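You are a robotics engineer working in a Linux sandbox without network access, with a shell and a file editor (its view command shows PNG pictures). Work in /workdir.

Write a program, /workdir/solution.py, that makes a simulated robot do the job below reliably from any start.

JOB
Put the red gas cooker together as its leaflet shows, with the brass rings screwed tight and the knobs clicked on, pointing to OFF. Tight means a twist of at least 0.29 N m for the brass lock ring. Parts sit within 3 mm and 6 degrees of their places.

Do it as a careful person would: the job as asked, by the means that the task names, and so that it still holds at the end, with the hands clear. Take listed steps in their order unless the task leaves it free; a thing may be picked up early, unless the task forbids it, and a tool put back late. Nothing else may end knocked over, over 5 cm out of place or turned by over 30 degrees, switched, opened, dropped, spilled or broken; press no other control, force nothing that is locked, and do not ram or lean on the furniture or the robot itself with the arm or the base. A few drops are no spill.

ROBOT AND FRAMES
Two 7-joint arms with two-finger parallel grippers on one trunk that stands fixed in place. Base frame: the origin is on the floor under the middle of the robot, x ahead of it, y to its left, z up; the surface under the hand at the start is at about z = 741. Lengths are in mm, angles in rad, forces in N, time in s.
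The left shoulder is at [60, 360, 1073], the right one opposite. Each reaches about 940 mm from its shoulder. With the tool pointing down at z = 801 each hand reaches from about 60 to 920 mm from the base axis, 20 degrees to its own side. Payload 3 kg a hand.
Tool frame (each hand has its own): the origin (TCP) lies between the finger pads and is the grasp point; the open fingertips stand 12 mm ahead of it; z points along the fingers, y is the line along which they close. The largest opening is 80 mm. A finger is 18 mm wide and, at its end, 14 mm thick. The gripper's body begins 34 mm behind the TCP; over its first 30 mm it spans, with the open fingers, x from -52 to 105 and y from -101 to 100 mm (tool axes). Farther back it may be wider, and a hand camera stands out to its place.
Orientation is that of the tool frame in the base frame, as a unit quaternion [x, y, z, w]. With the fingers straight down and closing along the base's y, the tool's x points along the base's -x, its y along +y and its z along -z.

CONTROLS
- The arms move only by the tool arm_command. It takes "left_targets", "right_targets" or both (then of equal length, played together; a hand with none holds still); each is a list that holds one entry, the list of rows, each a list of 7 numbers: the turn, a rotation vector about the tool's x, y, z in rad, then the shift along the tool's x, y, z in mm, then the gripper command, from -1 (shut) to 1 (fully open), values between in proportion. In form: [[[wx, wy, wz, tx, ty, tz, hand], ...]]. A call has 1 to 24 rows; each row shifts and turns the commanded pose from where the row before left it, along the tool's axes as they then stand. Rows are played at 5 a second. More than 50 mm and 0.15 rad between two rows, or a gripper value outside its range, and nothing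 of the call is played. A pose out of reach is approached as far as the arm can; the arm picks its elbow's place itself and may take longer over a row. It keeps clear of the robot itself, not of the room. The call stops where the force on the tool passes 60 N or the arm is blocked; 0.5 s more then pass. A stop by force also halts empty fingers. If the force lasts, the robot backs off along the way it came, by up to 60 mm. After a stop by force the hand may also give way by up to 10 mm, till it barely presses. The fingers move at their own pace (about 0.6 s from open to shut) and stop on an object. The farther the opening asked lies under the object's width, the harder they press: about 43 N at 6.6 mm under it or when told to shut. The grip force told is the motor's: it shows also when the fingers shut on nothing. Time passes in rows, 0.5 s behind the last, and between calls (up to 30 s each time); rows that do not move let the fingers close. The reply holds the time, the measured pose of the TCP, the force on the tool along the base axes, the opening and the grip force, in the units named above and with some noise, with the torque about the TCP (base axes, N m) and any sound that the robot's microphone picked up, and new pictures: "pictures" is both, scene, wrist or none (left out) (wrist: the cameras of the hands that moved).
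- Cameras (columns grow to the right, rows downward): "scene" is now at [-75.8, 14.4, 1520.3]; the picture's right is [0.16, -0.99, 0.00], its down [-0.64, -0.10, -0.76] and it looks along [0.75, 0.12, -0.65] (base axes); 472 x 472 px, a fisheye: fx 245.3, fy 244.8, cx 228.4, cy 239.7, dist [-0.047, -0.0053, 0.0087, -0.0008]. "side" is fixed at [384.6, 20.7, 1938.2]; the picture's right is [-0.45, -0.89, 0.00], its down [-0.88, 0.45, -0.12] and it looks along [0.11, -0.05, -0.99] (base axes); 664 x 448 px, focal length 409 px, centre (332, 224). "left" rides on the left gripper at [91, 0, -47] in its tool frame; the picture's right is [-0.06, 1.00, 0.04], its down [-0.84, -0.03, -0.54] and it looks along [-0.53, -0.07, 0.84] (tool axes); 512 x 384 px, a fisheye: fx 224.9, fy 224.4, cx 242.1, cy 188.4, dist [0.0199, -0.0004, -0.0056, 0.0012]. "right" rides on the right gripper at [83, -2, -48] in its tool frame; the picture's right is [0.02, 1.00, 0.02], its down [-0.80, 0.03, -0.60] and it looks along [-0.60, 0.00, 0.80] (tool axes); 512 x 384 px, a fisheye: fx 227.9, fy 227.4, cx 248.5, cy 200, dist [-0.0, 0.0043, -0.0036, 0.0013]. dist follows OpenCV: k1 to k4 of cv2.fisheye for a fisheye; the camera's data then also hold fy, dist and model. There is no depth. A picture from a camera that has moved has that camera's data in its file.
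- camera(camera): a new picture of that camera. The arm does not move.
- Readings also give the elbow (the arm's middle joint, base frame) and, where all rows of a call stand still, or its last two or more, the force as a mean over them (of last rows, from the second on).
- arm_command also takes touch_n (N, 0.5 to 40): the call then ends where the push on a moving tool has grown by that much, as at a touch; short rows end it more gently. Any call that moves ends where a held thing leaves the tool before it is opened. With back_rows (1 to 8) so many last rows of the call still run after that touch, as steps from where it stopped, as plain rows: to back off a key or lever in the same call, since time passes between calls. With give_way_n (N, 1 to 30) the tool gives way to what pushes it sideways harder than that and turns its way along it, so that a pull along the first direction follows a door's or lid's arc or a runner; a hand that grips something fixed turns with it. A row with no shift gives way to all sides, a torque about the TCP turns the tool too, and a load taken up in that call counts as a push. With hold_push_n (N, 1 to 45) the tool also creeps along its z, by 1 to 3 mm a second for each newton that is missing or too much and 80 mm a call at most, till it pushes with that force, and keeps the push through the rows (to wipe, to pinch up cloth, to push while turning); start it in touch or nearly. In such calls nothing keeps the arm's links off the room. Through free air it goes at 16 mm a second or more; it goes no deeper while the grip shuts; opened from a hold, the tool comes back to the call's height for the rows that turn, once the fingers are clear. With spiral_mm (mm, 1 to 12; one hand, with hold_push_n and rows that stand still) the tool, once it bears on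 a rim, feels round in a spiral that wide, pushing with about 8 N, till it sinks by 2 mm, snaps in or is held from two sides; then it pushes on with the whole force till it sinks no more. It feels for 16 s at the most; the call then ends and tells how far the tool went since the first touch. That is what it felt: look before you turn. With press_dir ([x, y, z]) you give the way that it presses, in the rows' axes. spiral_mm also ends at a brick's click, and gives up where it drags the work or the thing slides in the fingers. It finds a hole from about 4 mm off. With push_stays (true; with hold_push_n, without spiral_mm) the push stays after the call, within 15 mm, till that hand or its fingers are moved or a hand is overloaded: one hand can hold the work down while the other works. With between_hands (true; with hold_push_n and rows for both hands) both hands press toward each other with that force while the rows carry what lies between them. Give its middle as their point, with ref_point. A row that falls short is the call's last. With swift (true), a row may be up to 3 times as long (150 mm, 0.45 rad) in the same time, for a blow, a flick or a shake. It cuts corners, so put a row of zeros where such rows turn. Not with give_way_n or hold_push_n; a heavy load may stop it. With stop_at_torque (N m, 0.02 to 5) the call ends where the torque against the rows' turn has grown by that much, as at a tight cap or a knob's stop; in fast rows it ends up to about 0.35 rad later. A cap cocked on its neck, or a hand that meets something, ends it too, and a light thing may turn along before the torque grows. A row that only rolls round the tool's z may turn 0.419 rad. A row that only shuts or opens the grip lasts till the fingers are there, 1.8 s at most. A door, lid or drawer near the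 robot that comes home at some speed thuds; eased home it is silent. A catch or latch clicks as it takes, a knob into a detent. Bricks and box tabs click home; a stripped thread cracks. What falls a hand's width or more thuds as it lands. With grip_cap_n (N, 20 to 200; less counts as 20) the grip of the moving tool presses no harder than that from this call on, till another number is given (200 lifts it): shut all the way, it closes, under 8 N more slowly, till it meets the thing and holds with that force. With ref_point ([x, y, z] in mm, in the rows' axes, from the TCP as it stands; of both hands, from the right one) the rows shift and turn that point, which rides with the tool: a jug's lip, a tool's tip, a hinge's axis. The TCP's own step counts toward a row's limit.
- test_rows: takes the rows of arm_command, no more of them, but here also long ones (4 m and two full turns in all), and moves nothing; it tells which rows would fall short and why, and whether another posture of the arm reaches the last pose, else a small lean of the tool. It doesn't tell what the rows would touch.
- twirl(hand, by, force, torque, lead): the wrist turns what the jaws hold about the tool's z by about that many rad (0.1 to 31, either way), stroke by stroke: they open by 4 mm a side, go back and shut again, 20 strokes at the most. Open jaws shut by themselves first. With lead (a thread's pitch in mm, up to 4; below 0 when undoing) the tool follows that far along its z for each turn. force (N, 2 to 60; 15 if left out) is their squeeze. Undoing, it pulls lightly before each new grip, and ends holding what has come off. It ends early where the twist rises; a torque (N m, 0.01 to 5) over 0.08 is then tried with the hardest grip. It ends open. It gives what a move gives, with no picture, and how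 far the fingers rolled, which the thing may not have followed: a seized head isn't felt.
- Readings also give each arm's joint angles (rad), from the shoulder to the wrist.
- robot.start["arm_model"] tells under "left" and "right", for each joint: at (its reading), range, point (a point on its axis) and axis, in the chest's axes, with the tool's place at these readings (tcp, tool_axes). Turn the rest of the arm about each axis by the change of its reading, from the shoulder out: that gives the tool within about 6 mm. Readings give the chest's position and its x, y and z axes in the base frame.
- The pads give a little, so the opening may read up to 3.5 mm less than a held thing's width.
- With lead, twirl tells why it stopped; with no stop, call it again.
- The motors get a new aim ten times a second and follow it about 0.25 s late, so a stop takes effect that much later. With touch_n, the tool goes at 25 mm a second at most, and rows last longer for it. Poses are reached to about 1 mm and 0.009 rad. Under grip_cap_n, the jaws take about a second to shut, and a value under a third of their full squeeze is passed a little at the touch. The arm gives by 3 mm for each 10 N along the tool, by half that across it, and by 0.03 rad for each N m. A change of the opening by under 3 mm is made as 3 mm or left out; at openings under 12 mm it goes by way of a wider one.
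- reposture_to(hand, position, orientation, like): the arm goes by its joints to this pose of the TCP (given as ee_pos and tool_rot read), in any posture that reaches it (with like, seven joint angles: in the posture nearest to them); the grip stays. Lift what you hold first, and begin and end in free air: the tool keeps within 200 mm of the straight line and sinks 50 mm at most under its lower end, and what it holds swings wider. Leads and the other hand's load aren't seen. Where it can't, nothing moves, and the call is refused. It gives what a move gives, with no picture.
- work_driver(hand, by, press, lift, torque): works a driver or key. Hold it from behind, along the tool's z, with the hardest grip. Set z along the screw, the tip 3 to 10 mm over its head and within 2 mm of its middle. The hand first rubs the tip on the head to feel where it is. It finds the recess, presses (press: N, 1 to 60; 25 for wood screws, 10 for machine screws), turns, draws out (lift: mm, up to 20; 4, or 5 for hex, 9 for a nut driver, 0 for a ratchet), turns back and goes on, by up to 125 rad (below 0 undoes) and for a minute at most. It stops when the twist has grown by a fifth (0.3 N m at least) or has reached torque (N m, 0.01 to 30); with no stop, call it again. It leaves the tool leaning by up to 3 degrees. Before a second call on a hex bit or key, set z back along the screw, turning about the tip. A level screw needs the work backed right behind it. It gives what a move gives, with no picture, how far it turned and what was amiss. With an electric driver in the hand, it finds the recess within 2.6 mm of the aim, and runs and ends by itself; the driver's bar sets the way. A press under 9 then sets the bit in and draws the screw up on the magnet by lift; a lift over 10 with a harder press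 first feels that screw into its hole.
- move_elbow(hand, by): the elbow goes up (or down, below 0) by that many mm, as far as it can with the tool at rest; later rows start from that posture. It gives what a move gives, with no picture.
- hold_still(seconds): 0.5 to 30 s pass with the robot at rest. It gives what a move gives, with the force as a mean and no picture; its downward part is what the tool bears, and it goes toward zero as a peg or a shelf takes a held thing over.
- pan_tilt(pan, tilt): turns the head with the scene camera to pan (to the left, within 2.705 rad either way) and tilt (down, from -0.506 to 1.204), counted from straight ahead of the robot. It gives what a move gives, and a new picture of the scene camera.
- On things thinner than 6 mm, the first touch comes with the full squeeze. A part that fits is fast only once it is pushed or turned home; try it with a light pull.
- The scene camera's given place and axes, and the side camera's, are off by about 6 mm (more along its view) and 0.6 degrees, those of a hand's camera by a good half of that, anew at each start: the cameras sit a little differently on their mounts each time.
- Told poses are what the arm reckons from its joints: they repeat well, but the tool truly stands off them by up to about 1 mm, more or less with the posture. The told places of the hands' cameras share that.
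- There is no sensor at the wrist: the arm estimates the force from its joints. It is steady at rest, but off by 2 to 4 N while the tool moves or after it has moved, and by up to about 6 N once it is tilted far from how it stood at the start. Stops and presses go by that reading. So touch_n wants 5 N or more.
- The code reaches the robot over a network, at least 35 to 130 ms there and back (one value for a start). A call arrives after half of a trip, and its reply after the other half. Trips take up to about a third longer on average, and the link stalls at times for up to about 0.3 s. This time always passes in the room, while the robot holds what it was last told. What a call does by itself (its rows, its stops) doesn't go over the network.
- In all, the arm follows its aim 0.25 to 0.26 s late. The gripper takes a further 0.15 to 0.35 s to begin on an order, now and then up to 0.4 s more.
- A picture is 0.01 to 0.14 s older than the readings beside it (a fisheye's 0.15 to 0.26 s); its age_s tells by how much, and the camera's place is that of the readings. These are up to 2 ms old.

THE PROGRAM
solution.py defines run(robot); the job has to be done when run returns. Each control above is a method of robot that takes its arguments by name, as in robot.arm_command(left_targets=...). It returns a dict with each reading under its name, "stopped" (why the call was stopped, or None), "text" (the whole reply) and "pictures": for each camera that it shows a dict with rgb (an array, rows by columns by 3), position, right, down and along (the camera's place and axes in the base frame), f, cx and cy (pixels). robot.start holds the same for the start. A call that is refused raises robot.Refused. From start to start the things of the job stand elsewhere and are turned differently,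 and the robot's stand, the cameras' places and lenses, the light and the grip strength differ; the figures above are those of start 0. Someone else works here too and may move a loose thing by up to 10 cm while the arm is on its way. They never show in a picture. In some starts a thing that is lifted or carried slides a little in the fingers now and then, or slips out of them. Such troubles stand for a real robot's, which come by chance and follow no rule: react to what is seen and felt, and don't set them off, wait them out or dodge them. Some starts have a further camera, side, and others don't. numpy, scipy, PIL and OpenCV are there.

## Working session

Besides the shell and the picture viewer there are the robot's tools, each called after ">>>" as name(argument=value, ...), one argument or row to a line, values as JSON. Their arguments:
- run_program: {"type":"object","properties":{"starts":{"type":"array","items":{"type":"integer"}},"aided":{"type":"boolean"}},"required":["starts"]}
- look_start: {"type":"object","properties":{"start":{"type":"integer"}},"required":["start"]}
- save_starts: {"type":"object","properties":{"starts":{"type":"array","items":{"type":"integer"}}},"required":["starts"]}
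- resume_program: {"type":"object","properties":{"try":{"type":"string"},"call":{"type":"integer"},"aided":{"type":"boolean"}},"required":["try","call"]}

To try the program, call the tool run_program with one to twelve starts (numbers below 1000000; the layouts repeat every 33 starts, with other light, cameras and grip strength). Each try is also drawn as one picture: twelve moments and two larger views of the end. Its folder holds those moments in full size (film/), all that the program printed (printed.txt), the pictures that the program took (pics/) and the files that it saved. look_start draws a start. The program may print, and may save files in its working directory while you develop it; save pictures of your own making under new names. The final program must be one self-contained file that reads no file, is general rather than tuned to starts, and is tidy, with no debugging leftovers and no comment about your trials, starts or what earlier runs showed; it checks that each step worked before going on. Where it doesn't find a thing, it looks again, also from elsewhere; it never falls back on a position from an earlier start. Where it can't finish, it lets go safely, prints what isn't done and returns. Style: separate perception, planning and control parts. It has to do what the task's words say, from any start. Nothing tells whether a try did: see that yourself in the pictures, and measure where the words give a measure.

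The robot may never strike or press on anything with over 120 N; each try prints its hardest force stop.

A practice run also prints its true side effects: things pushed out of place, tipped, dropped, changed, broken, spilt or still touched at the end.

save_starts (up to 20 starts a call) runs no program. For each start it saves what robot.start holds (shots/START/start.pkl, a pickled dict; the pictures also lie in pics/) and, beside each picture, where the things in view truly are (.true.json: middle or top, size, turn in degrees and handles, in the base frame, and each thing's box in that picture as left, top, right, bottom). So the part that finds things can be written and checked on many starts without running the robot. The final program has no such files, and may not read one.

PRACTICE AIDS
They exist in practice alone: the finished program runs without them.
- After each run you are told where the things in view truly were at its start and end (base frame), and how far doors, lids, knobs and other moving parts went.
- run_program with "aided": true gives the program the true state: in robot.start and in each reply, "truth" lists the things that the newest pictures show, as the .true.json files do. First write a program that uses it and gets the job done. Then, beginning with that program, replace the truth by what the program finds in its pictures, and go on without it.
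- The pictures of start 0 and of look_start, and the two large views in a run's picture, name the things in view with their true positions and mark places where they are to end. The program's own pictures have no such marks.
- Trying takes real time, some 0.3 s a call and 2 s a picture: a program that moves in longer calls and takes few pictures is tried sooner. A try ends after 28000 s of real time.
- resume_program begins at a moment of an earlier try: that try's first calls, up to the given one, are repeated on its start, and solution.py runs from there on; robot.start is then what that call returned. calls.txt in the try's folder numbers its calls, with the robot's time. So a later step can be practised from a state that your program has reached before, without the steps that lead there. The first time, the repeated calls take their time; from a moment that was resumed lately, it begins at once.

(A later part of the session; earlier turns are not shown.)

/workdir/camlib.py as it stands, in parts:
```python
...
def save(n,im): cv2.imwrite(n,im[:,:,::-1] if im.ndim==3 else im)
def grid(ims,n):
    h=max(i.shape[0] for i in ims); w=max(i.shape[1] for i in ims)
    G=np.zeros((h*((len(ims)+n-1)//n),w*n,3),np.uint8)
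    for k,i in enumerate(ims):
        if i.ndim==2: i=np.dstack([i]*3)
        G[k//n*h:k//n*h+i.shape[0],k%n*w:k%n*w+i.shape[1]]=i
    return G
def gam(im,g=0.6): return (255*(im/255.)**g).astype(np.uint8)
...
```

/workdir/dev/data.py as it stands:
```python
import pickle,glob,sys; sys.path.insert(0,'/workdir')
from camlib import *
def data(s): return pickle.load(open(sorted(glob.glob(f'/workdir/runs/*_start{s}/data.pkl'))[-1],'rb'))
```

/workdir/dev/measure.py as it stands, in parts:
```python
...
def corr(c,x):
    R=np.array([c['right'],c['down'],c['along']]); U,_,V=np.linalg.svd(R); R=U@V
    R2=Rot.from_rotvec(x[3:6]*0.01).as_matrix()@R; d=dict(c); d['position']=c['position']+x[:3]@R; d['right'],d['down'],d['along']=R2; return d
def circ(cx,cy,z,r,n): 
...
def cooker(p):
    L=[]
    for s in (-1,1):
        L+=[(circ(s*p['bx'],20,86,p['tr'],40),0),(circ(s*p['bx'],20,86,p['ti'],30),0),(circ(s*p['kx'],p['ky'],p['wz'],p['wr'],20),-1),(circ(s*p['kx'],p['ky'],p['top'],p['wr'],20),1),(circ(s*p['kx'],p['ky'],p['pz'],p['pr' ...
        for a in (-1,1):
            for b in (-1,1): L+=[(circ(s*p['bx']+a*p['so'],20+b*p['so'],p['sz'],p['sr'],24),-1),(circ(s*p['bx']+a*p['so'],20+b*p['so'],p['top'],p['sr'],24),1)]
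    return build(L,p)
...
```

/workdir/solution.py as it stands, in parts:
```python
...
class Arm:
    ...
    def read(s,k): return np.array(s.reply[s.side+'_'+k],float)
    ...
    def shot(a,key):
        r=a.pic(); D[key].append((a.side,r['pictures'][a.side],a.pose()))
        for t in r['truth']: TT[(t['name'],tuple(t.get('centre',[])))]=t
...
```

View /workdir/v/a.png

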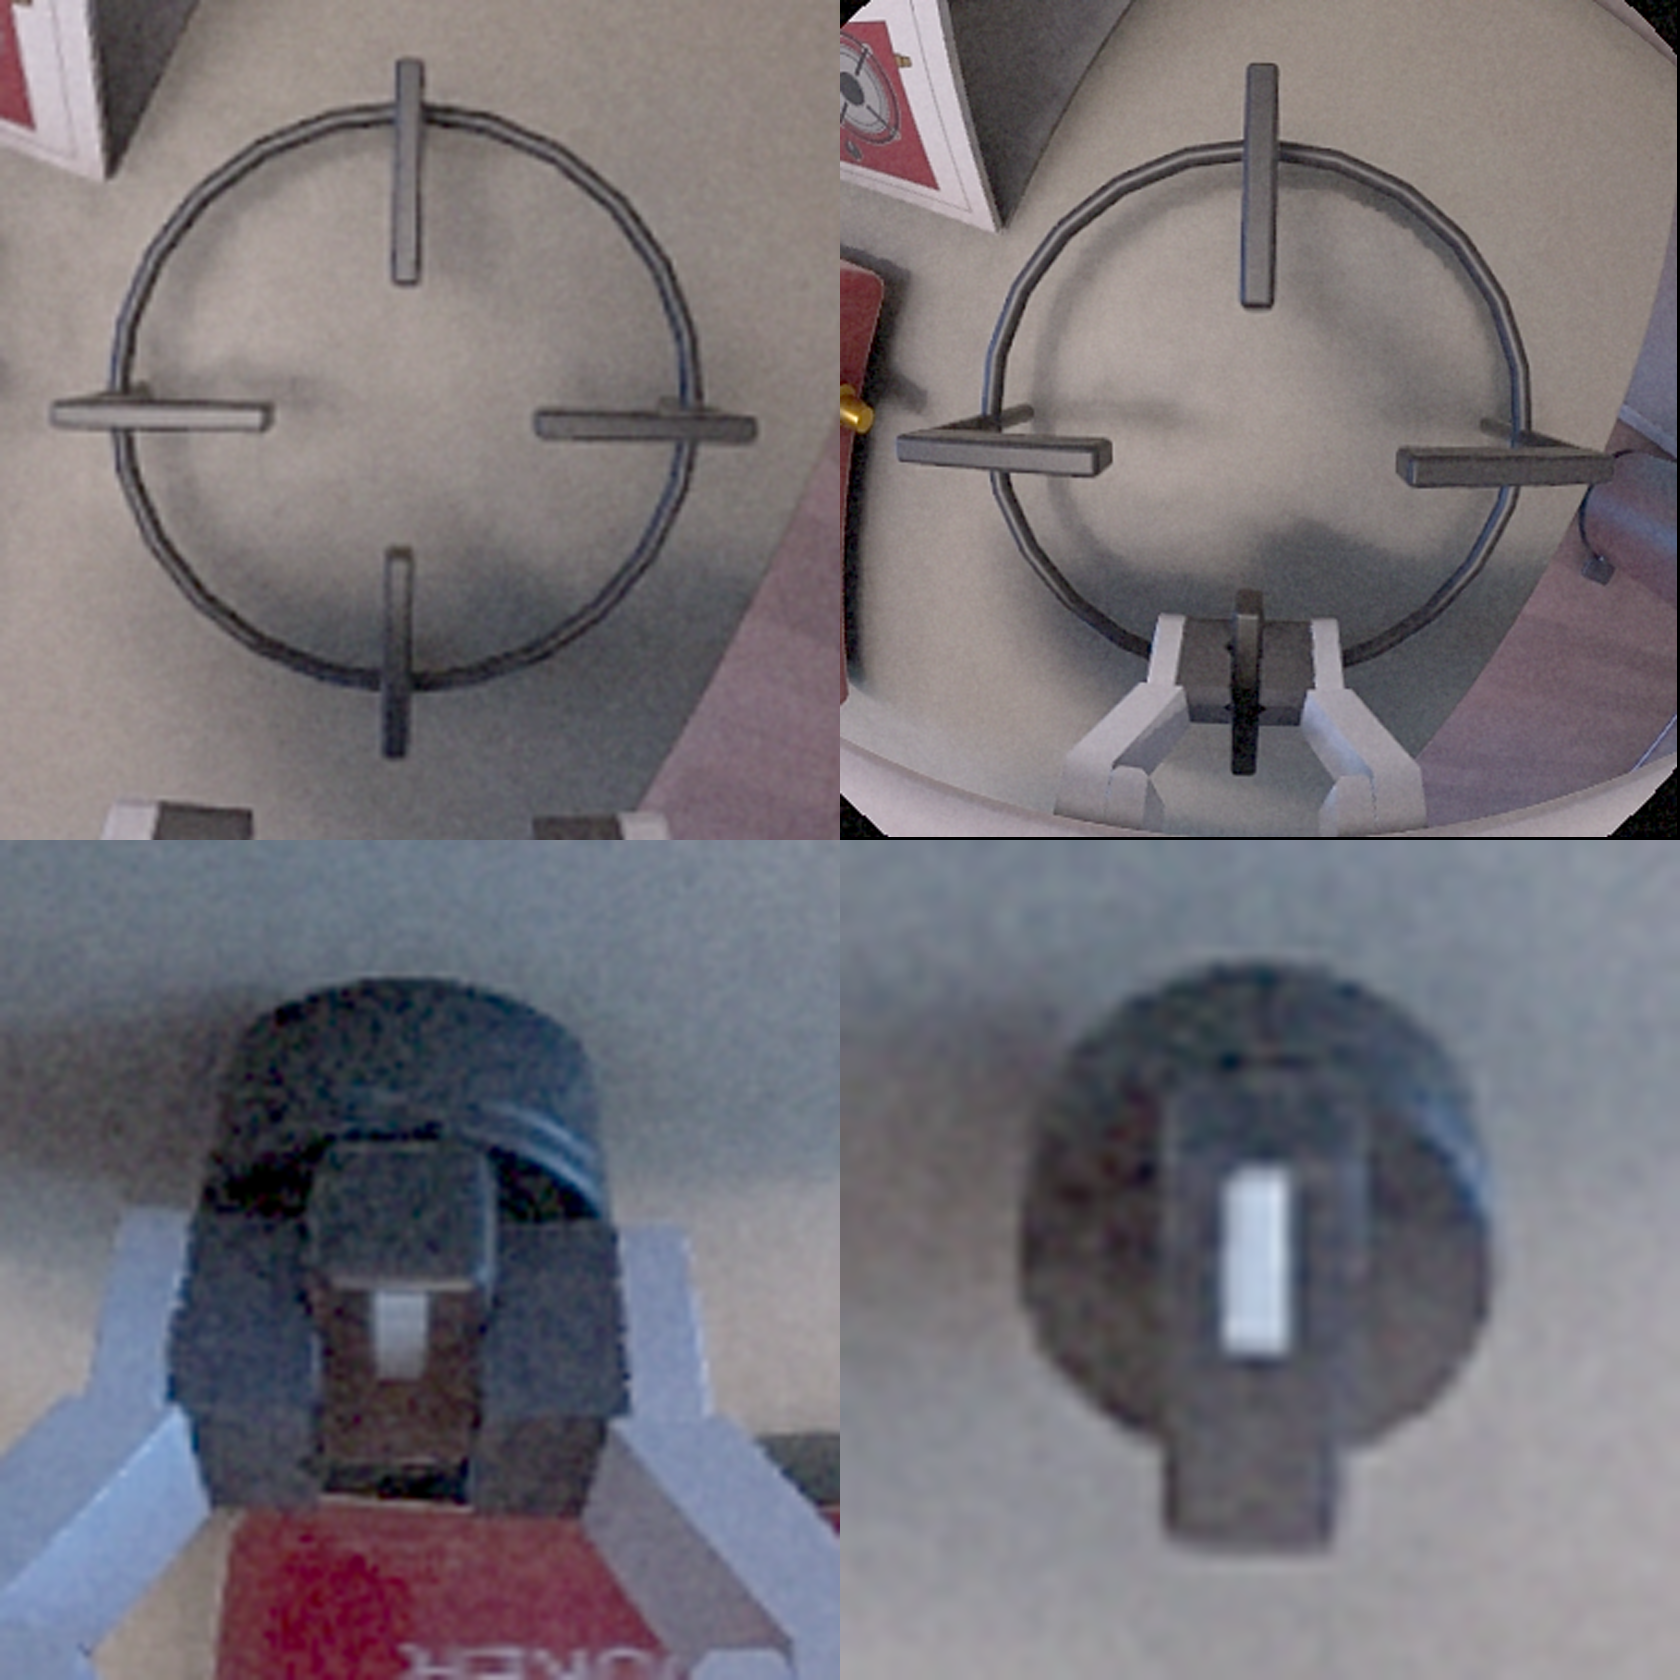

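```bash
cd /workdir && cat > src/a_geometry.py <<'E'
"""Puts the two-ring gas cooker together.

The file has five parts: geometry, the shapes of the kit and of the hand, perception, planning and control.
Lengths are in mm and angles in degrees. A frame is a 4 x 4 matrix. A pose of a tool is six numbers: the
place of its TCP, the azimuth of the side on which its camera stands, its lean and its roll.
"""
import itertools
from dataclasses import dataclass, field

import cv2
import numpy as np
from scipy.spatial.transform import Rotation

# ======================================================================================================
# Geometry
# ======================================================================================================

UP = np.array([0.0, 0.0, 1.0])
SIDES = {"left": 1, "right": -1}


def unit(v):
    return v / np.maximum(np.linalg.norm(v, axis=-1, keepdims=True), 1e-9)


def wrap(angle, period=360):
    return (angle + period / 2) % period - period / 2


def span(limit, step):
    """Evenly spaced values from -limit to limit."""
    return np.linspace(-limit, limit, 2 * int(np.ceil(limit / step)) + 1)


def lattice(*values):
    """All combinations of the values, one to a row."""
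    return np.stack(np.meshgrid(*values, indexing="ij"), -1).reshape(-1, len(values)).astype(float)


def motion(x):
    """The frames for shifts x[..., :3] and rotation vectors x[..., 3:6]."""
    x = np.asarray(x, float)
    frames = np.zeros(x.shape[:-1] + (4, 4))
    turns = Rotation.from_rotvec(x[..., 3:6].reshape(-1, 3), degrees=True)
    frames[..., :3, :3] = turns.as_matrix().reshape(x.shape[:-1] + (3, 3))
    frames[..., :3, 3] = x[..., :3]
    frames[..., 3, 3] = 1
    return frames


def upright(place, yaw=0.0):
    return motion([*place, 0, 0, yaw])


def apply(frames, points):
    return np.asarray(points, float) @ np.swapaxes(frames[..., :3, :3], -1, -2) + frames[..., None, :3, 3]


def yaw_of(frame):
    return float(np.degrees(np.arctan2(frame[1, 0], frame[0, 0])))


def tilt_of(frame):
    return float(np.degrees(np.arccos(np.clip(frame[2, 2], -1, 1))))


def pose(place, azimuth, lean=0.0, roll=0.0):
    return np.array([*place, azimuth, lean, roll], float)


def shifted(tool, shift):
    return tool + np.r_[shift, 0, 0, 0]


def tool_frame(tools):
    tools = np.asarray(tools)
    angles = (tools[..., 3:] * [1, -1, 1] + [0, 0, 180]).reshape(-1, 3)
    turns = Rotation.from_euler("ZYX", angles, degrees=True).as_rotvec(degrees=True)
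    return motion(np.concatenate([tools[..., :3], turns.reshape(tools.shape[:-1] + (3,))], -1))


def tool_pose(frame, near_azimuth):
    """The pose of a tool frame, with the azimuth wound to lie nearest to the given one."""
    yaw, pitch, roll = Rotation.from_matrix(frame[:3, :3] * [1, -1, -1]).as_euler("ZYX", degrees=True)
    return pose(frame[:3, 3], near_azimuth + wrap(yaw - near_azimuth), -pitch, roll)


def between(way, step, turn):
    """The poses of a way, filled in so that neighbours are at most step mm and turn degrees apart."""
    poses = [way[0]]
    for goal in way[1:]:
        change = goal - poses[-1]
        count = max(1, np.linalg.norm(change[:3]) / step, np.linalg.norm(change[3:]) / turn)
        poses += list(np.linspace(poses[-1], goal, int(np.ceil(count)) + 1)[1:])
    return np.array(poses)


E
cat > src/b_shapes.py <<'E'
# ======================================================================================================
# Shapes of the kit (at its nominal size; the true size is measured) and of the hand
# ======================================================================================================
# An outline is an array of edge points, each with its place, the edge's direction and the direction from
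# which the edge shows. A part's frame stands at the middle of its foot. The cooker's frame stands at the
# middle of its top, with x to its back, where the OFF marks are, and y to the large burner.


def circle(radius, z, shows="all", centre=(0, 0)):
    angles = np.linspace(0, 2 * np.pi, int(np.clip(2.4 * radius, 16, 84)), endpoint=False) + 0.04
    out = np.c_[np.cos(angles), np.sin(angles), 0 * angles]
    facing = {"all": 0 * out + UP, "near": out, "far": -out}[shows]
    return np.stack([radius * out + [*centre, z], np.cross(UP, out), facing], 1)


def line(start, end, facing=UP, count=6):
    points = np.linspace(start, end, count + 2)[1:-1]
    return np.stack([points, 0 * points + unit(np.subtract(end, start)), 0 * points + facing], 1)


def drum(radius, low, high, centre=(0, 0)):
    return np.r_[circle(radius, low, "near", centre), circle(radius, high, "far", centre)]


def knob_outline():
    skirt = drum(16, 0, 14.6)
    parts = [skirt[(skirt[:, 0, 2] == 0) | (np.abs(skirt[:, 0, 1]) > 6)]]
    parts += [line([2.5, y, 27], [14.5, y, 27], count=8) for y in (-1.9, 1.9)]
    parts += [line([x, -1.9, 27], [x, 1.9, 27], count=3) for x in (2.5, 14.5)]
    parts += [line([-15, -5, 26.6], [-15, 5, 26.6], [1, 0, 0], 4)]
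    return np.concatenate(parts)


def stand_outline():
    prong = [line([29, -2.5, z], [29, 2.5, z], [facing, 0, 0], 2) for z, facing in ((62.5, 1), (54.5, -1))]
    for side in (-1, 1):
        prong += [line([29, 3 * side, 62.5], [74, 3 * side, 62.5], [0, -side, 0], 12),
                  line([29, 3 * side, 54.5], [68, 3 * side, 54.5], [0, side, 0], 12)]
    prongs = [np.concatenate(prong) @ upright([0, 0, 0], 90 * i)[:3, :3] for i in range(4)]
    return np.concatenate(prongs + [circle(68.2, 22), circle(73.2, 22)])


@dataclass(frozen=True)
class Kind:
    name: str
    family: str
    radius: float
    height: float
    colour: str
    seat: float                                   # height of its foot over the cooker's top, once fitted
    rims: tuple                                   # a height, and the radii of the circles that show best there
    outline: np.ndarray = field(compare=False)
    period: float = 0                             # the turn after which it looks the same; 0 if it is round


def spreader(size, radius):
    outline = np.r_[circle(radius, 18), circle(radius, 0, "near"), circle(12.4, 18, "near"), circle(12, 22, "far")]
    return Kind(size + " flame spreader", "spreader", radius, 23, "steel", 20.6, (18, radius, 12.4), outline)


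def cover(size, radius):
    return Kind(size + " burner cover", "cover", radius, 12, "black", 37.8, (5, radius), drum(radius, 0, 9))


BOWL = Kind("drip bowl", "bowl", 59, 14, "steel", 0, (13.8, 59, 55.3),
            np.r_[circle(59, 13.8, "far"), circle(59, 12, "near"), circle(55.3, 13.8), circle(46.5, 2.4, "far"),
                  circle(16.5, 2.4)])
RING = Kind("lock ring", "ring", 22.3, 14, "brass", 2.6, (14, 22.2, 16.4),
            np.r_[drum(22.2, 0, 14), circle(16.4, 14)])
KNOB = Kind("knob", "knob", 16, 27, "black", 3, (9, 16.5), knob_outline(), 360)
STAND = Kind("pot stand", "stand", 74.5, 63, "wire", 0, (22, 68.2, 73.2), stand_outline(), 90)
SPREADERS = {"left": spreader("large", 28.7), "right": spreader("small", 21.4)}
COVERS = {"left": cover("large", 28.9), "right": cover("small", 21.5)}

# The leaflet's steps, in order: each is a kind of part and the burner that it goes to.
STEPS = [(kinds[side] if isinstance(kinds, dict) else kinds, side)
         for kinds in (BOWL, RING, SPREADERS, COVERS, KNOB, STAND) for side in SIDES]

COOKER_HALF = np.array([100.0, 180.0])
COOKER_HEIGHT = 56.0
TUBE_HEIGHT = 29.8
SPINDLE_HEIGHT = 13.0
BURNERS = {side: (20, 90 * sign) for side, sign in SIDES.items()}
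SPINDLES = {side: (-74, 40 * sign) for side, sign in SIDES.items()}
SOCKETS = [np.add(burner, corner) for burner in BURNERS.values() for corner in 50.2 * lattice([-1, 1], [-1, 1])]
COOKER_OUTLINE = np.concatenate(
    [drum(8, 0, 5.8, socket) for socket in SOCKETS] + [drum(8.4, 0, 2.8, spindle) for spindle in SPINDLES.values()]
    + [circle(radius, TUBE_HEIGHT, "all", burner) for burner in BURNERS.values() for radius in (9, 14.8)])

FINGERTIP = 12.3


def block(low, high, step):
    """Points that fill a box."""
    return lattice(*[np.linspace(a, b, int(abs(b - a) / step) + 2) for a, b in zip(low, high)])


def hand_blocks(opening):
    """The hand as boxes of points in the tool frame: the fingers, the body, its plug and the camera."""
    half = opening / 2
    fingers = [block((-9, s * half, -6), (9, s * (half + 14), FINGERTIP), 7) for s in (-1, 1)]
    fingers += [block((-11, s * (half + 7), -37), (11, s * (half + 27), -12), 9) for s in (-1, 1)]
    return fingers + [block((-27, -101, -60), (27, 101, -36), 12), block((-52, -16, -84), (-30, 16, -44), 12),
                      block((62, -24, -66), (105, 24, -33), 12)]


E
cat > src/c_perception.py <<'E'
# ======================================================================================================
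# Perception
# ======================================================================================================


@dataclass
class Shot:
    """A picture of a hand camera, with the state of that hand."""
    side: str
    picture: dict
    tool: np.ndarray
    opening: float


class View:
    """A shot, made ready for measuring. mount is the correction of the camera's told place."""

    def __init__(self, shot, mount=None):
        self.shot = shot
        self.lens = picture = shot.picture
        told = np.eye(4)
        told[:3, :3] = Rotation.from_matrix(np.c_[picture["right"], picture["down"], picture["along"]]).as_matrix()
        told[:3, 3] = picture["position"]
        self.from_base = (np.eye(4) if mount is None else mount) @ np.linalg.inv(told)
        self.position = np.linalg.inv(self.from_base)[:3, 3]
        self.image = cv2.GaussianBlur(np.asarray(picture["rgb"], np.float32), (0, 0), 0.7)
        self.edges = self.edge_field()
        lit = cv2.medianBlur(np.asarray(picture["rgb"], np.uint8).max(2), 5) > 12
        self.clear = np.zeros(lit.shape, np.uint8)
        if lit.any():
            cv2.fillConvexPoly(self.clear, cv2.convexHull(cv2.findNonZero(lit.astype(np.uint8))), 1)
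        self.clear = cv2.erode(self.clear, np.ones((9, 9)), borderValue=0)
        blocks = hand_blocks(shot.opening)
        for points in (np.r_[blocks[0], blocks[2]], np.r_[blocks[1], blocks[3]]):
            self.hide(apply(shot.tool, points), 14 if mount is None else 2)
        for y in range(-100, 100, 20):
            self.hide(apply(shot.tool, block((-20, y, -90), (24, y + 20, -36), 50)), 14 if mount is None else 2)

    def edge_field(self):
        """For each pixel, the direction across its edge as a doubled angle, of length 0 (none) to 1."""
        dx, dy = (cv2.Sobel(self.image, cv2.CV_32F, *order, scale=1 / 8) for order in ((1, 0), (0, 1)))
        xx, xy, yy = (cv2.GaussianBlur(product.mean(2), (0, 0), 0.6) for product in (dx * dx, dx * dy, dy * dy))
        faint = 1.2 + 0.018 * cv2.GaussianBlur(self.image.mean(2), (0, 0), 2)
        return np.dstack([xx - yy, 2 * xy]) / (xx + yy + faint ** 2)[..., None]

    def hide(self, points, margin=2):
        """Leaves out the pixels that a body covers."""
        hull = cv2.convexHull(np.round(self.project(points)).astype(np.int32))
        cv2.fillConvexPoly(self.clear, hull, 0)
        cv2.polylines(self.clear, [hull], True, 0, 2 * margin)

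    def pixels(self, points):
        """Where points of the camera's frame show."""
        lens = self.lens
        off_axis = np.maximum(np.hypot(points[..., 0], points[..., 1]), 1e-9)
        angle = np.arctan2(off_axis, points[..., 2])
        if lens.get("model") == "fisheye":
            bent = angle * np.polyval([*lens["dist"][::-1], 1], np.minimum(angle, 1.6) ** 2)
        else:
            bent = np.tan(np.minimum(angle, 1.4))
        focal = [lens["f"], lens.get("fy", lens["f"])]
        return points[..., :2] * (bent / off_axis)[..., None] * focal + [lens["cx"], lens["cy"]]

    def project(self, points):
        return self.pixels(apply(self.from_base, points))

    def trace(self, outline, frames):
        """An outline's pixels, their normals, which of them face the camera and which are in clear view."""
        turn = np.swapaxes(frames[..., :3, :3], -1, -2)
        points = apply(frames, outline[:, 0])
        pixels = self.pixels(points)
        normals = unit(self.pixels(points + 0.1 * outline[:, 1] @ turn) - pixels)[..., ::-1] * [1, -1]
        facing = (outline[:, 2] @ turn * points).sum(-1) < 0
        return pixels, normals, facing, facing & (sample(self.clear, pixels, cv2.INTER_NEAREST) > 0)

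    def match(self, outline, frames):
        """How well an outline lies on the picture's edges at each frame (up to 1), and how much of it shows."""
        pixels, normals, facing, shown = self.trace(outline, self.from_base @ frames)
        edges = sample(self.edges, pixels)
        nx, ny = normals[..., 0], normals[..., 1]
        agreement = ((edges[..., 0] * (nx * nx - ny * ny) + edges[..., 1] * 2 * nx * ny) * shown).sum(-1)
        count, whole = shown.sum(-1), np.maximum(facing.sum(-1), 1)
        return agreement / np.maximum(count, 0.2 * whole), count / whole

    def edge_offsets(self, pixels, normals, reach):
        """How far along its normal the strongest edge near each pixel lies, and whether there is one."""
        steps = np.arange(-reach - 0.5, reach + 0.51, 0.25)
        profile = sample(self.image, pixels[:, None] + steps[:, None] * normals[:, None], cv2.INTER_CUBIC)
        slope = np.linalg.norm(profile[:, 4:] - profile[:, :-4], axis=2)
        before, at, after = slope[:, :-2], slope[:, 1:-1], slope[:, 2:]
        steps = steps[3:-3]
        peaks = np.where((at >= before) & (at > after) & (at > 4), at / (1 + 2 * (steps / reach) ** 2), 0)
        best = np.arange(len(pixels)), peaks.argmax(1)
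        bend = np.minimum(before[best] - 2 * at[best] + after[best], -1e-6)
        return steps[best[1]] + 0.125 * (before[best] - after[best]) / bend, peaks[best] > 0


def sample(image, pixels, method=cv2.INTER_LINEAR):
    rows = pixels.reshape(-1, pixels.shape[-2], 2).astype(np.float32)
    return cv2.remap(image, rows, None, method).reshape(pixels.shape[:-1] + image.shape[2:])


def fit_outline(outline, views, frames_of, guess, spread, reaches, start=None):
    """Adjusts numbers x, known as guess +- spread, till the outline lies on the edges of all the views.

    frames_of(x) gives the outline's frame in each camera's axes; reaches are the search widths in pixels.
    """
    x = np.array(guess if start is None else start, float)
    spread = np.asarray(spread, float)
    for reach in reaches:
        frames = frames_of(x)
        changes = np.array([(frames_of(x + step) - frames) / 1e-3 for step in np.diag(1e-3 * spread)])
        slopes, gaps = [], []
        for i, view in enumerate(views):
            pixels, normals, _, shown = view.trace(outline, frames[i])
            offsets, found = view.edge_offsets(pixels, normals, reach)
            points = apply(frames[i], outline[:, 0])
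            pull = np.stack([((view.pixels(points + step) - pixels) * normals).sum(1) / 0.01
                             for step in 0.01 * np.eye(3)], 1)
            slopes.append((apply(changes[:, i], outline[:, 0]) * pull).sum(2).T[shown & found])
            gaps.append(offsets[shown & found])
        slopes, gaps = np.concatenate(slopes), np.concatenate(gaps)
        step = np.zeros(len(x))
        for _ in range(4):
            weighted = slopes.T / (1 + ((gaps - slopes @ step) / (0.3 * reach)) ** 2)
            step = np.linalg.solve(weighted @ slopes + np.eye(len(x)), weighted @ gaps - (x - guess) / spread)
        x += step * spread
    return x


def match_all(outline, views, frames):
    """The match of an outline over several views; near and steep views count most."""
    total, weights = 0, 1e-9
    for view in views:
        quality, shown = view.match(outline, frames)
        sight = view.position - frames[..., :3, 3]
        weight = shown ** 2 * (100 * sight[..., 2] / (sight ** 2).sum(-1)) ** 2
        total, weights = total + weight * quality, weights + weight
    return total / weights


def track(outline, views, frame, offsets, spread):
    """Finds an outline near a frame: tries the offsets, then fits. Gives the frame and its match."""
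    trials = frame @ motion(offsets)
    sparse = outline[::1 + len(outline) // 150]
    quality = np.concatenate([match_all(sparse, views, trials[i:i + 1000]) for i in range(0, len(trials), 1000)])
    cameras = np.array([view.from_base for view in views])
    x = fit_outline(outline, views, lambda x: cameras @ frame @ motion(x), np.zeros(6), spread,
                    (3, 2.5, 2, 1.5, 1.5), offsets[quality.argmax()])
    frame = frame @ motion(x)
    return frame, float(match_all(outline, views, frame))


class Plan:
    """A grid over the table, for looking at it from above."""
    STEP = 2.5
    POINTS = np.stack(np.meshgrid(np.arange(200, 1100, STEP), np.arange(-760, 760, STEP), indexing="ij"), -1)

    @classmethod
    def of(cls, view, z):
        """The view as if all of it lay at height z, and how much it is worth at each point."""
        points = np.dstack([cls.POINTS, np.full(cls.POINTS.shape[:2], z)])
        pixels = view.project(points)
        sight = view.position - points
        worth = (100 * sight[..., 2] / (sight ** 2).sum(-1)) ** 2 * (unit(sight)[..., 2] > 0.5)
        return sample(view.image, pixels), (worth * sample(view.clear, pixels, cv2.INTER_NEAREST)).astype(np.float32)


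def spot_cooker(views, z):
    """The rough frame and size of the cooker, from the largest red oblong at height z, or None."""
    votes, total = 0, 1e-6
    for view in views:
        image, worth = Plan.of(view, z)
        red, green, blue = np.moveaxis(image, 2, 0)
        votes, total = votes + worth * ((red > 1.8 * green + 8) & (red > 1.2 * blue)), total + worth
    mask = cv2.morphologyEx((votes > 0.6 * total).astype(np.uint8), cv2.MORPH_OPEN, np.ones((3, 3)))
    contours = cv2.findContours(mask, cv2.RETR_EXTERNAL, cv2.CHAIN_APPROX_SIMPLE)[0]
    cv2.drawContours(mask, contours, -1, 1, -1)
    mask = cv2.morphologyEx(mask, cv2.MORPH_OPEN, cv2.getStructuringElement(cv2.MORPH_ELLIPSE, (17, 17)))
    contours = cv2.findContours(mask, cv2.RETR_EXTERNAL, cv2.CHAIN_APPROX_NONE)[0]
    if not contours:
        return None
    columns, rows = max(contours, key=cv2.contourArea)[:, 0].T
    centre, sizes, yaw = cv2.minAreaRect(Plan.POINTS[rows, columns].astype(np.float32))
    ratios = np.sort(sizes) / (2 * COOKER_HALF)
    if np.abs(ratios - 1).max() > 0.25:
        return None
    return upright([*centre, z], wrap(yaw + 90 * (sizes[0] > sizes[1]), 180)), ratios[1]


def calibrate(views, frame, size):
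    """Fits the cooker's frame and size and both cameras' mounts to views of the bare cooker."""
    def scaled(k):
        return np.diag([k, k, k, 1])

    def placed(x, shifts):
        return motion(np.c_[shifts, 0 * shifts]) @ upright(x[:3], x[3]) @ scaled(x[4])

    def mounts_of(x):
        return dict(zip(SIDES, motion(x[5:17].reshape(2, 6))))

    def frames_of(x):
        mounts = mounts_of(x)
        return np.array([mounts[v.shot.side] @ v.from_base for v in views]) @ placed(x, x[17:].reshape(-1, 3))

    views = [view for view in views if unit(view.position - frame[:3, 3])[2] > 0.55
             and view.match(COOKER_OUTLINE, frame)[1] > 0.5]
    shifts = lattice(span(15, 2.5), span(15, 2.5), span(12, 6))
    trials = []
    for yaw in yaw_of(frame) + span(1.5, 1.5):
        x = np.r_[frame[:3, 3], yaw, size]
        quality = np.array([view.match(COOKER_OUTLINE[::3], placed(x, shifts))[0] for view in views])
        trials.append((quality.max(1).mean(), np.r_[x, np.zeros(12), shifts[quality.argmax(1)].ravel()]))
    start = max(trials, key=lambda trial: trial[0])[1]
    spread = [30, 30, 30, 5, 0.1] + [3, 3, 3, 0.4, 0.4, 0.4] * 2 + [0.3] * 3 * len(views)
    x = fit_outline(COOKER_OUTLINE, views, frames_of, np.r_[start[:17], 0 * start[17:]], spread,
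                    (3, 3, 2.5, 2, 2, 1.5, 1.5, 1.5), start)
    quality = [view.match(COOKER_OUTLINE, np.linalg.inv(view.from_base) @ seen)[0]
               for view, seen in zip(views, frames_of(x))]
    return upright(x[:3], x[3]), x[4], mounts_of(x), float(np.median(quality)),x,quality


E
cat > dev/build.py <<'E'
import glob,sys
src=''.join(open(f).read() for f in sorted(glob.glob('/workdir/src/[a-z]_*.py')))
open('/workdir/sol.py','w').write(src.rstrip()+'\n')
open('/workdir/solution.py','w').write(src.rstrip()+'\n'+''.join('\n\n'+open('/workdir/dev/'+f+'.py').read() for f in sys.argv[1:]))
E
cat >> dev/data.py <<'E'
import sol as S, time
np.set_printoptions(suppress=True,linewidth=200)
def shots(D,key): return [S.Shot(h,p,S.tool_frame(q),80) for h,p,q in D[key]]
def truths(D,name): return [t for t in D['truth'] if t['name'].endswith(name)]
def draw(v,items,f=2,mask=True):
    im=gam(np.asarray(v.lens['rgb']),0.7).copy()
    im=cv2.resize(im,None,fx=f,fy=f,interpolation=cv2.INTER_CUBIC)
    if mask:
        cs=cv2.findContours(cv2.resize(v.clear,None,fx=f,fy=f,interpolation=0),cv2.RETR_LIST,cv2.CHAIN_APPROX_NONE)[0]; cv2.drawContours(im,cs,-1,(0,255,255),1)
    for o,F in items:
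        px,n,fa,sh=v.trace(o,v.from_base@F)
        for u in px[sh]: cv2.circle(im,(int(round((u[0]+.5)*f-.5)),int(round((u[1]+.5)*f-.5))),1 if f>=2 else 0,(0,255,0),-1)
    return im
E
cat > dev/t_cal.py <<'E'
from data import *
out={}
for s in map(int,sys.argv[1:]):
    D=data(s); t0=time.time(); V=[S.View(x) for x in shots(D,'survey')]; F0,k0=S.spot_cooker(V,797); t1=time.time()
    V+=[S.View(x) for x in shots(D,'cal')]
    F,k,M,q,x,qq=S.calibrate(V,F0,k0); t=truths(D,'gas cooker')[0]; kt=t['size'][0]/380
    T=S.upright(t['centre'],t['yaw']+90); c=S.apply(T,[[0,10*kt,13.2*kt]])[0]
    print(s,'rough',(F0[:3,3]-c).round(1),round(S.yaw_of(F0)-S.yaw_of(T),1),round(k0/kt,3),'fine',(F[:3,3]-c).round(1),round(S.yaw_of(F)-S.yaw_of(T),1),round(k/kt,4),'q',round(q,2),round(min(qq),2),len(qq),'shift',np.abs(x[17:]).max().round(2),x[5:17].round(1),round(t1-t0,1),round(time.time()-t1,1))
    pickle.dump((F,k,M),open(f'/workdir/dev/cal{s}.pkl','wb'))
save('/workdir/v/a.png',grid([draw(S.View(v.shot,M[v.shot.side]),[(S.COOKER_OUTLINE,F@np.diag([k,k,k,1]))]) for v in (V[2],V[8],V[12],V[13])],2))
E
python dev/build.py; python dev/t_cal.py $(seq 33 44)
```

```text
33 rough [-2.7 -3.2  3.7] 0.7 0.985 fine [-0.2  0.2  0.4] 0.4 1.0006 q 0.92 0.79 12 shift 1.14 [-4.1  2.3 -6.9  0.2 -0.1  0.3 -1.2  4.  -2.4  0.2  0.   0. ] 1.3 3.1
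34 rough [-3.6 -7.7  4.5] 0.6 0.993 fine [0.3 0.1 0.2] 0.1 0.9963 q 0.92 0.77 10 shift 0.49 [ 0.9 -0.1  1.8  0.1 -0.1 -0.2 -0.7 -1.4 -0.1 -0.  -0.3 -0. ] 1.1 2.5
35 rough [-0.1  3.8  1.8] 0.9 0.988 fine [ 0.7  1.  -0.3] -0.3 1.0011 q 0.92 0.77 12 shift 0.65 [ -0.3  -2.8 -10.4  -0.    0.2  -0.1   2.5   1.3   8.2  -0.1   0.1   0.2] 1.1 2.8
36 rough [-5.8 -8.5  8.4] 2.4 0.98 fine [ 0.7 -0.1 -0.2] 0.4 1.0003 q 0.92 0.78 10 shift 0.49 [-4.3  1.   2.2  0.2  0.1 -0.1 -0.8 -0.3  1.6 -0.1 -0.1 -0.5] 1.2 2.4
37 rough [ 2.7 -6.2 -2.9] 0.1 0.998 fine [-0.1  0.1  1. ] -0.3 0.9988 q 0.91 0.76 11 shift 1.04 [-3.6  3.5 -6.1 -0.  -0.2 -0.7 -1.3 -0.5 -6.5  0.5 -0.2  0.1] 1.0 2.6
38 rough [22.   4.1 -7.9] 3.0 1.028 fine [1.4 1.6 1.1] 0.2 1.0003 q 0.81 0.56 10 shift 0.41 [ 3.  -0.7  7.5  0.1 -0.2  0.7  2.  -1.7  0.5 -0.1  0.3 -0.2] 1.1 2.4
39 rough [-3.2 -3.8  5.9] -0.1 1.0 fine [ 0.1 -0.3  0.7] -0.1 0.9997 q 0.92 0.81 12 shift 0.82 [ 0.5 -1.8 -4.4 -0.5 -0.   0.1 -3.   1.6  2.8  0.3 -0.2  0.2] 1.2 2.8
40 rough [-5.2  5.7 -0.1] -0.3 1.0 fine [-0.5  0.   1.1] -0.1 0.9937 q 0.9 0.77 9 shift 0.5 [-2.2 -0.2 -1.   0.2 -0.  -0.5  4.8  0.1 -3.6  0.1  0.1  0.2] 1.1 2.0
41 rough [ 1.7 -1.3 -9.4] 1.4 0.989 fine [-0.  -0.1 -2.1] 0.3 0.9983 q 0.91 0.77 12 shift 0.66 [-1.7  2.7  0.9  0.5 -0.1 -0.2  0.4 -2.3  2.8 -0.1  0.1 -0.2] 1.1 2.7
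42 rough [4.8 3.4 1.3] -0.4 0.994 fine [-0.5 -0.2  0. ] -0.3 0.9958 q 0.92 0.76 10 shift 0.56 [ 3.1  7.   3.4  0.4 -0.2 -0.2 -1.3  1.5  2.6 -0.2  0.2  0.2] 1.1 2.3
43 rough [-3.2 -1.6  6.2] 0.2 0.966 fine [ 0.1  0.6 -0.7] 0.3 1.0017 q 0.91 0.74 10 shift 0.9 [-0.   2.7  4.1  0.1 -0.2 -0.1  4.2 -0.8 -6.  -0.3  0.1 -0.2] 1.1 2.2
44 rough [-2.1 -6.6 10.5] -0.6 0.983 fine [ 0.6 -0.6 -1.6] -0.2 1.002 q 0.92 0.79 11 shift 0.95 [-1.8  2.4  3.5  0.   0.1  0.1 -3.2  2.1 -1.2  0.5  0.   0.4] 1.2 2.6
```

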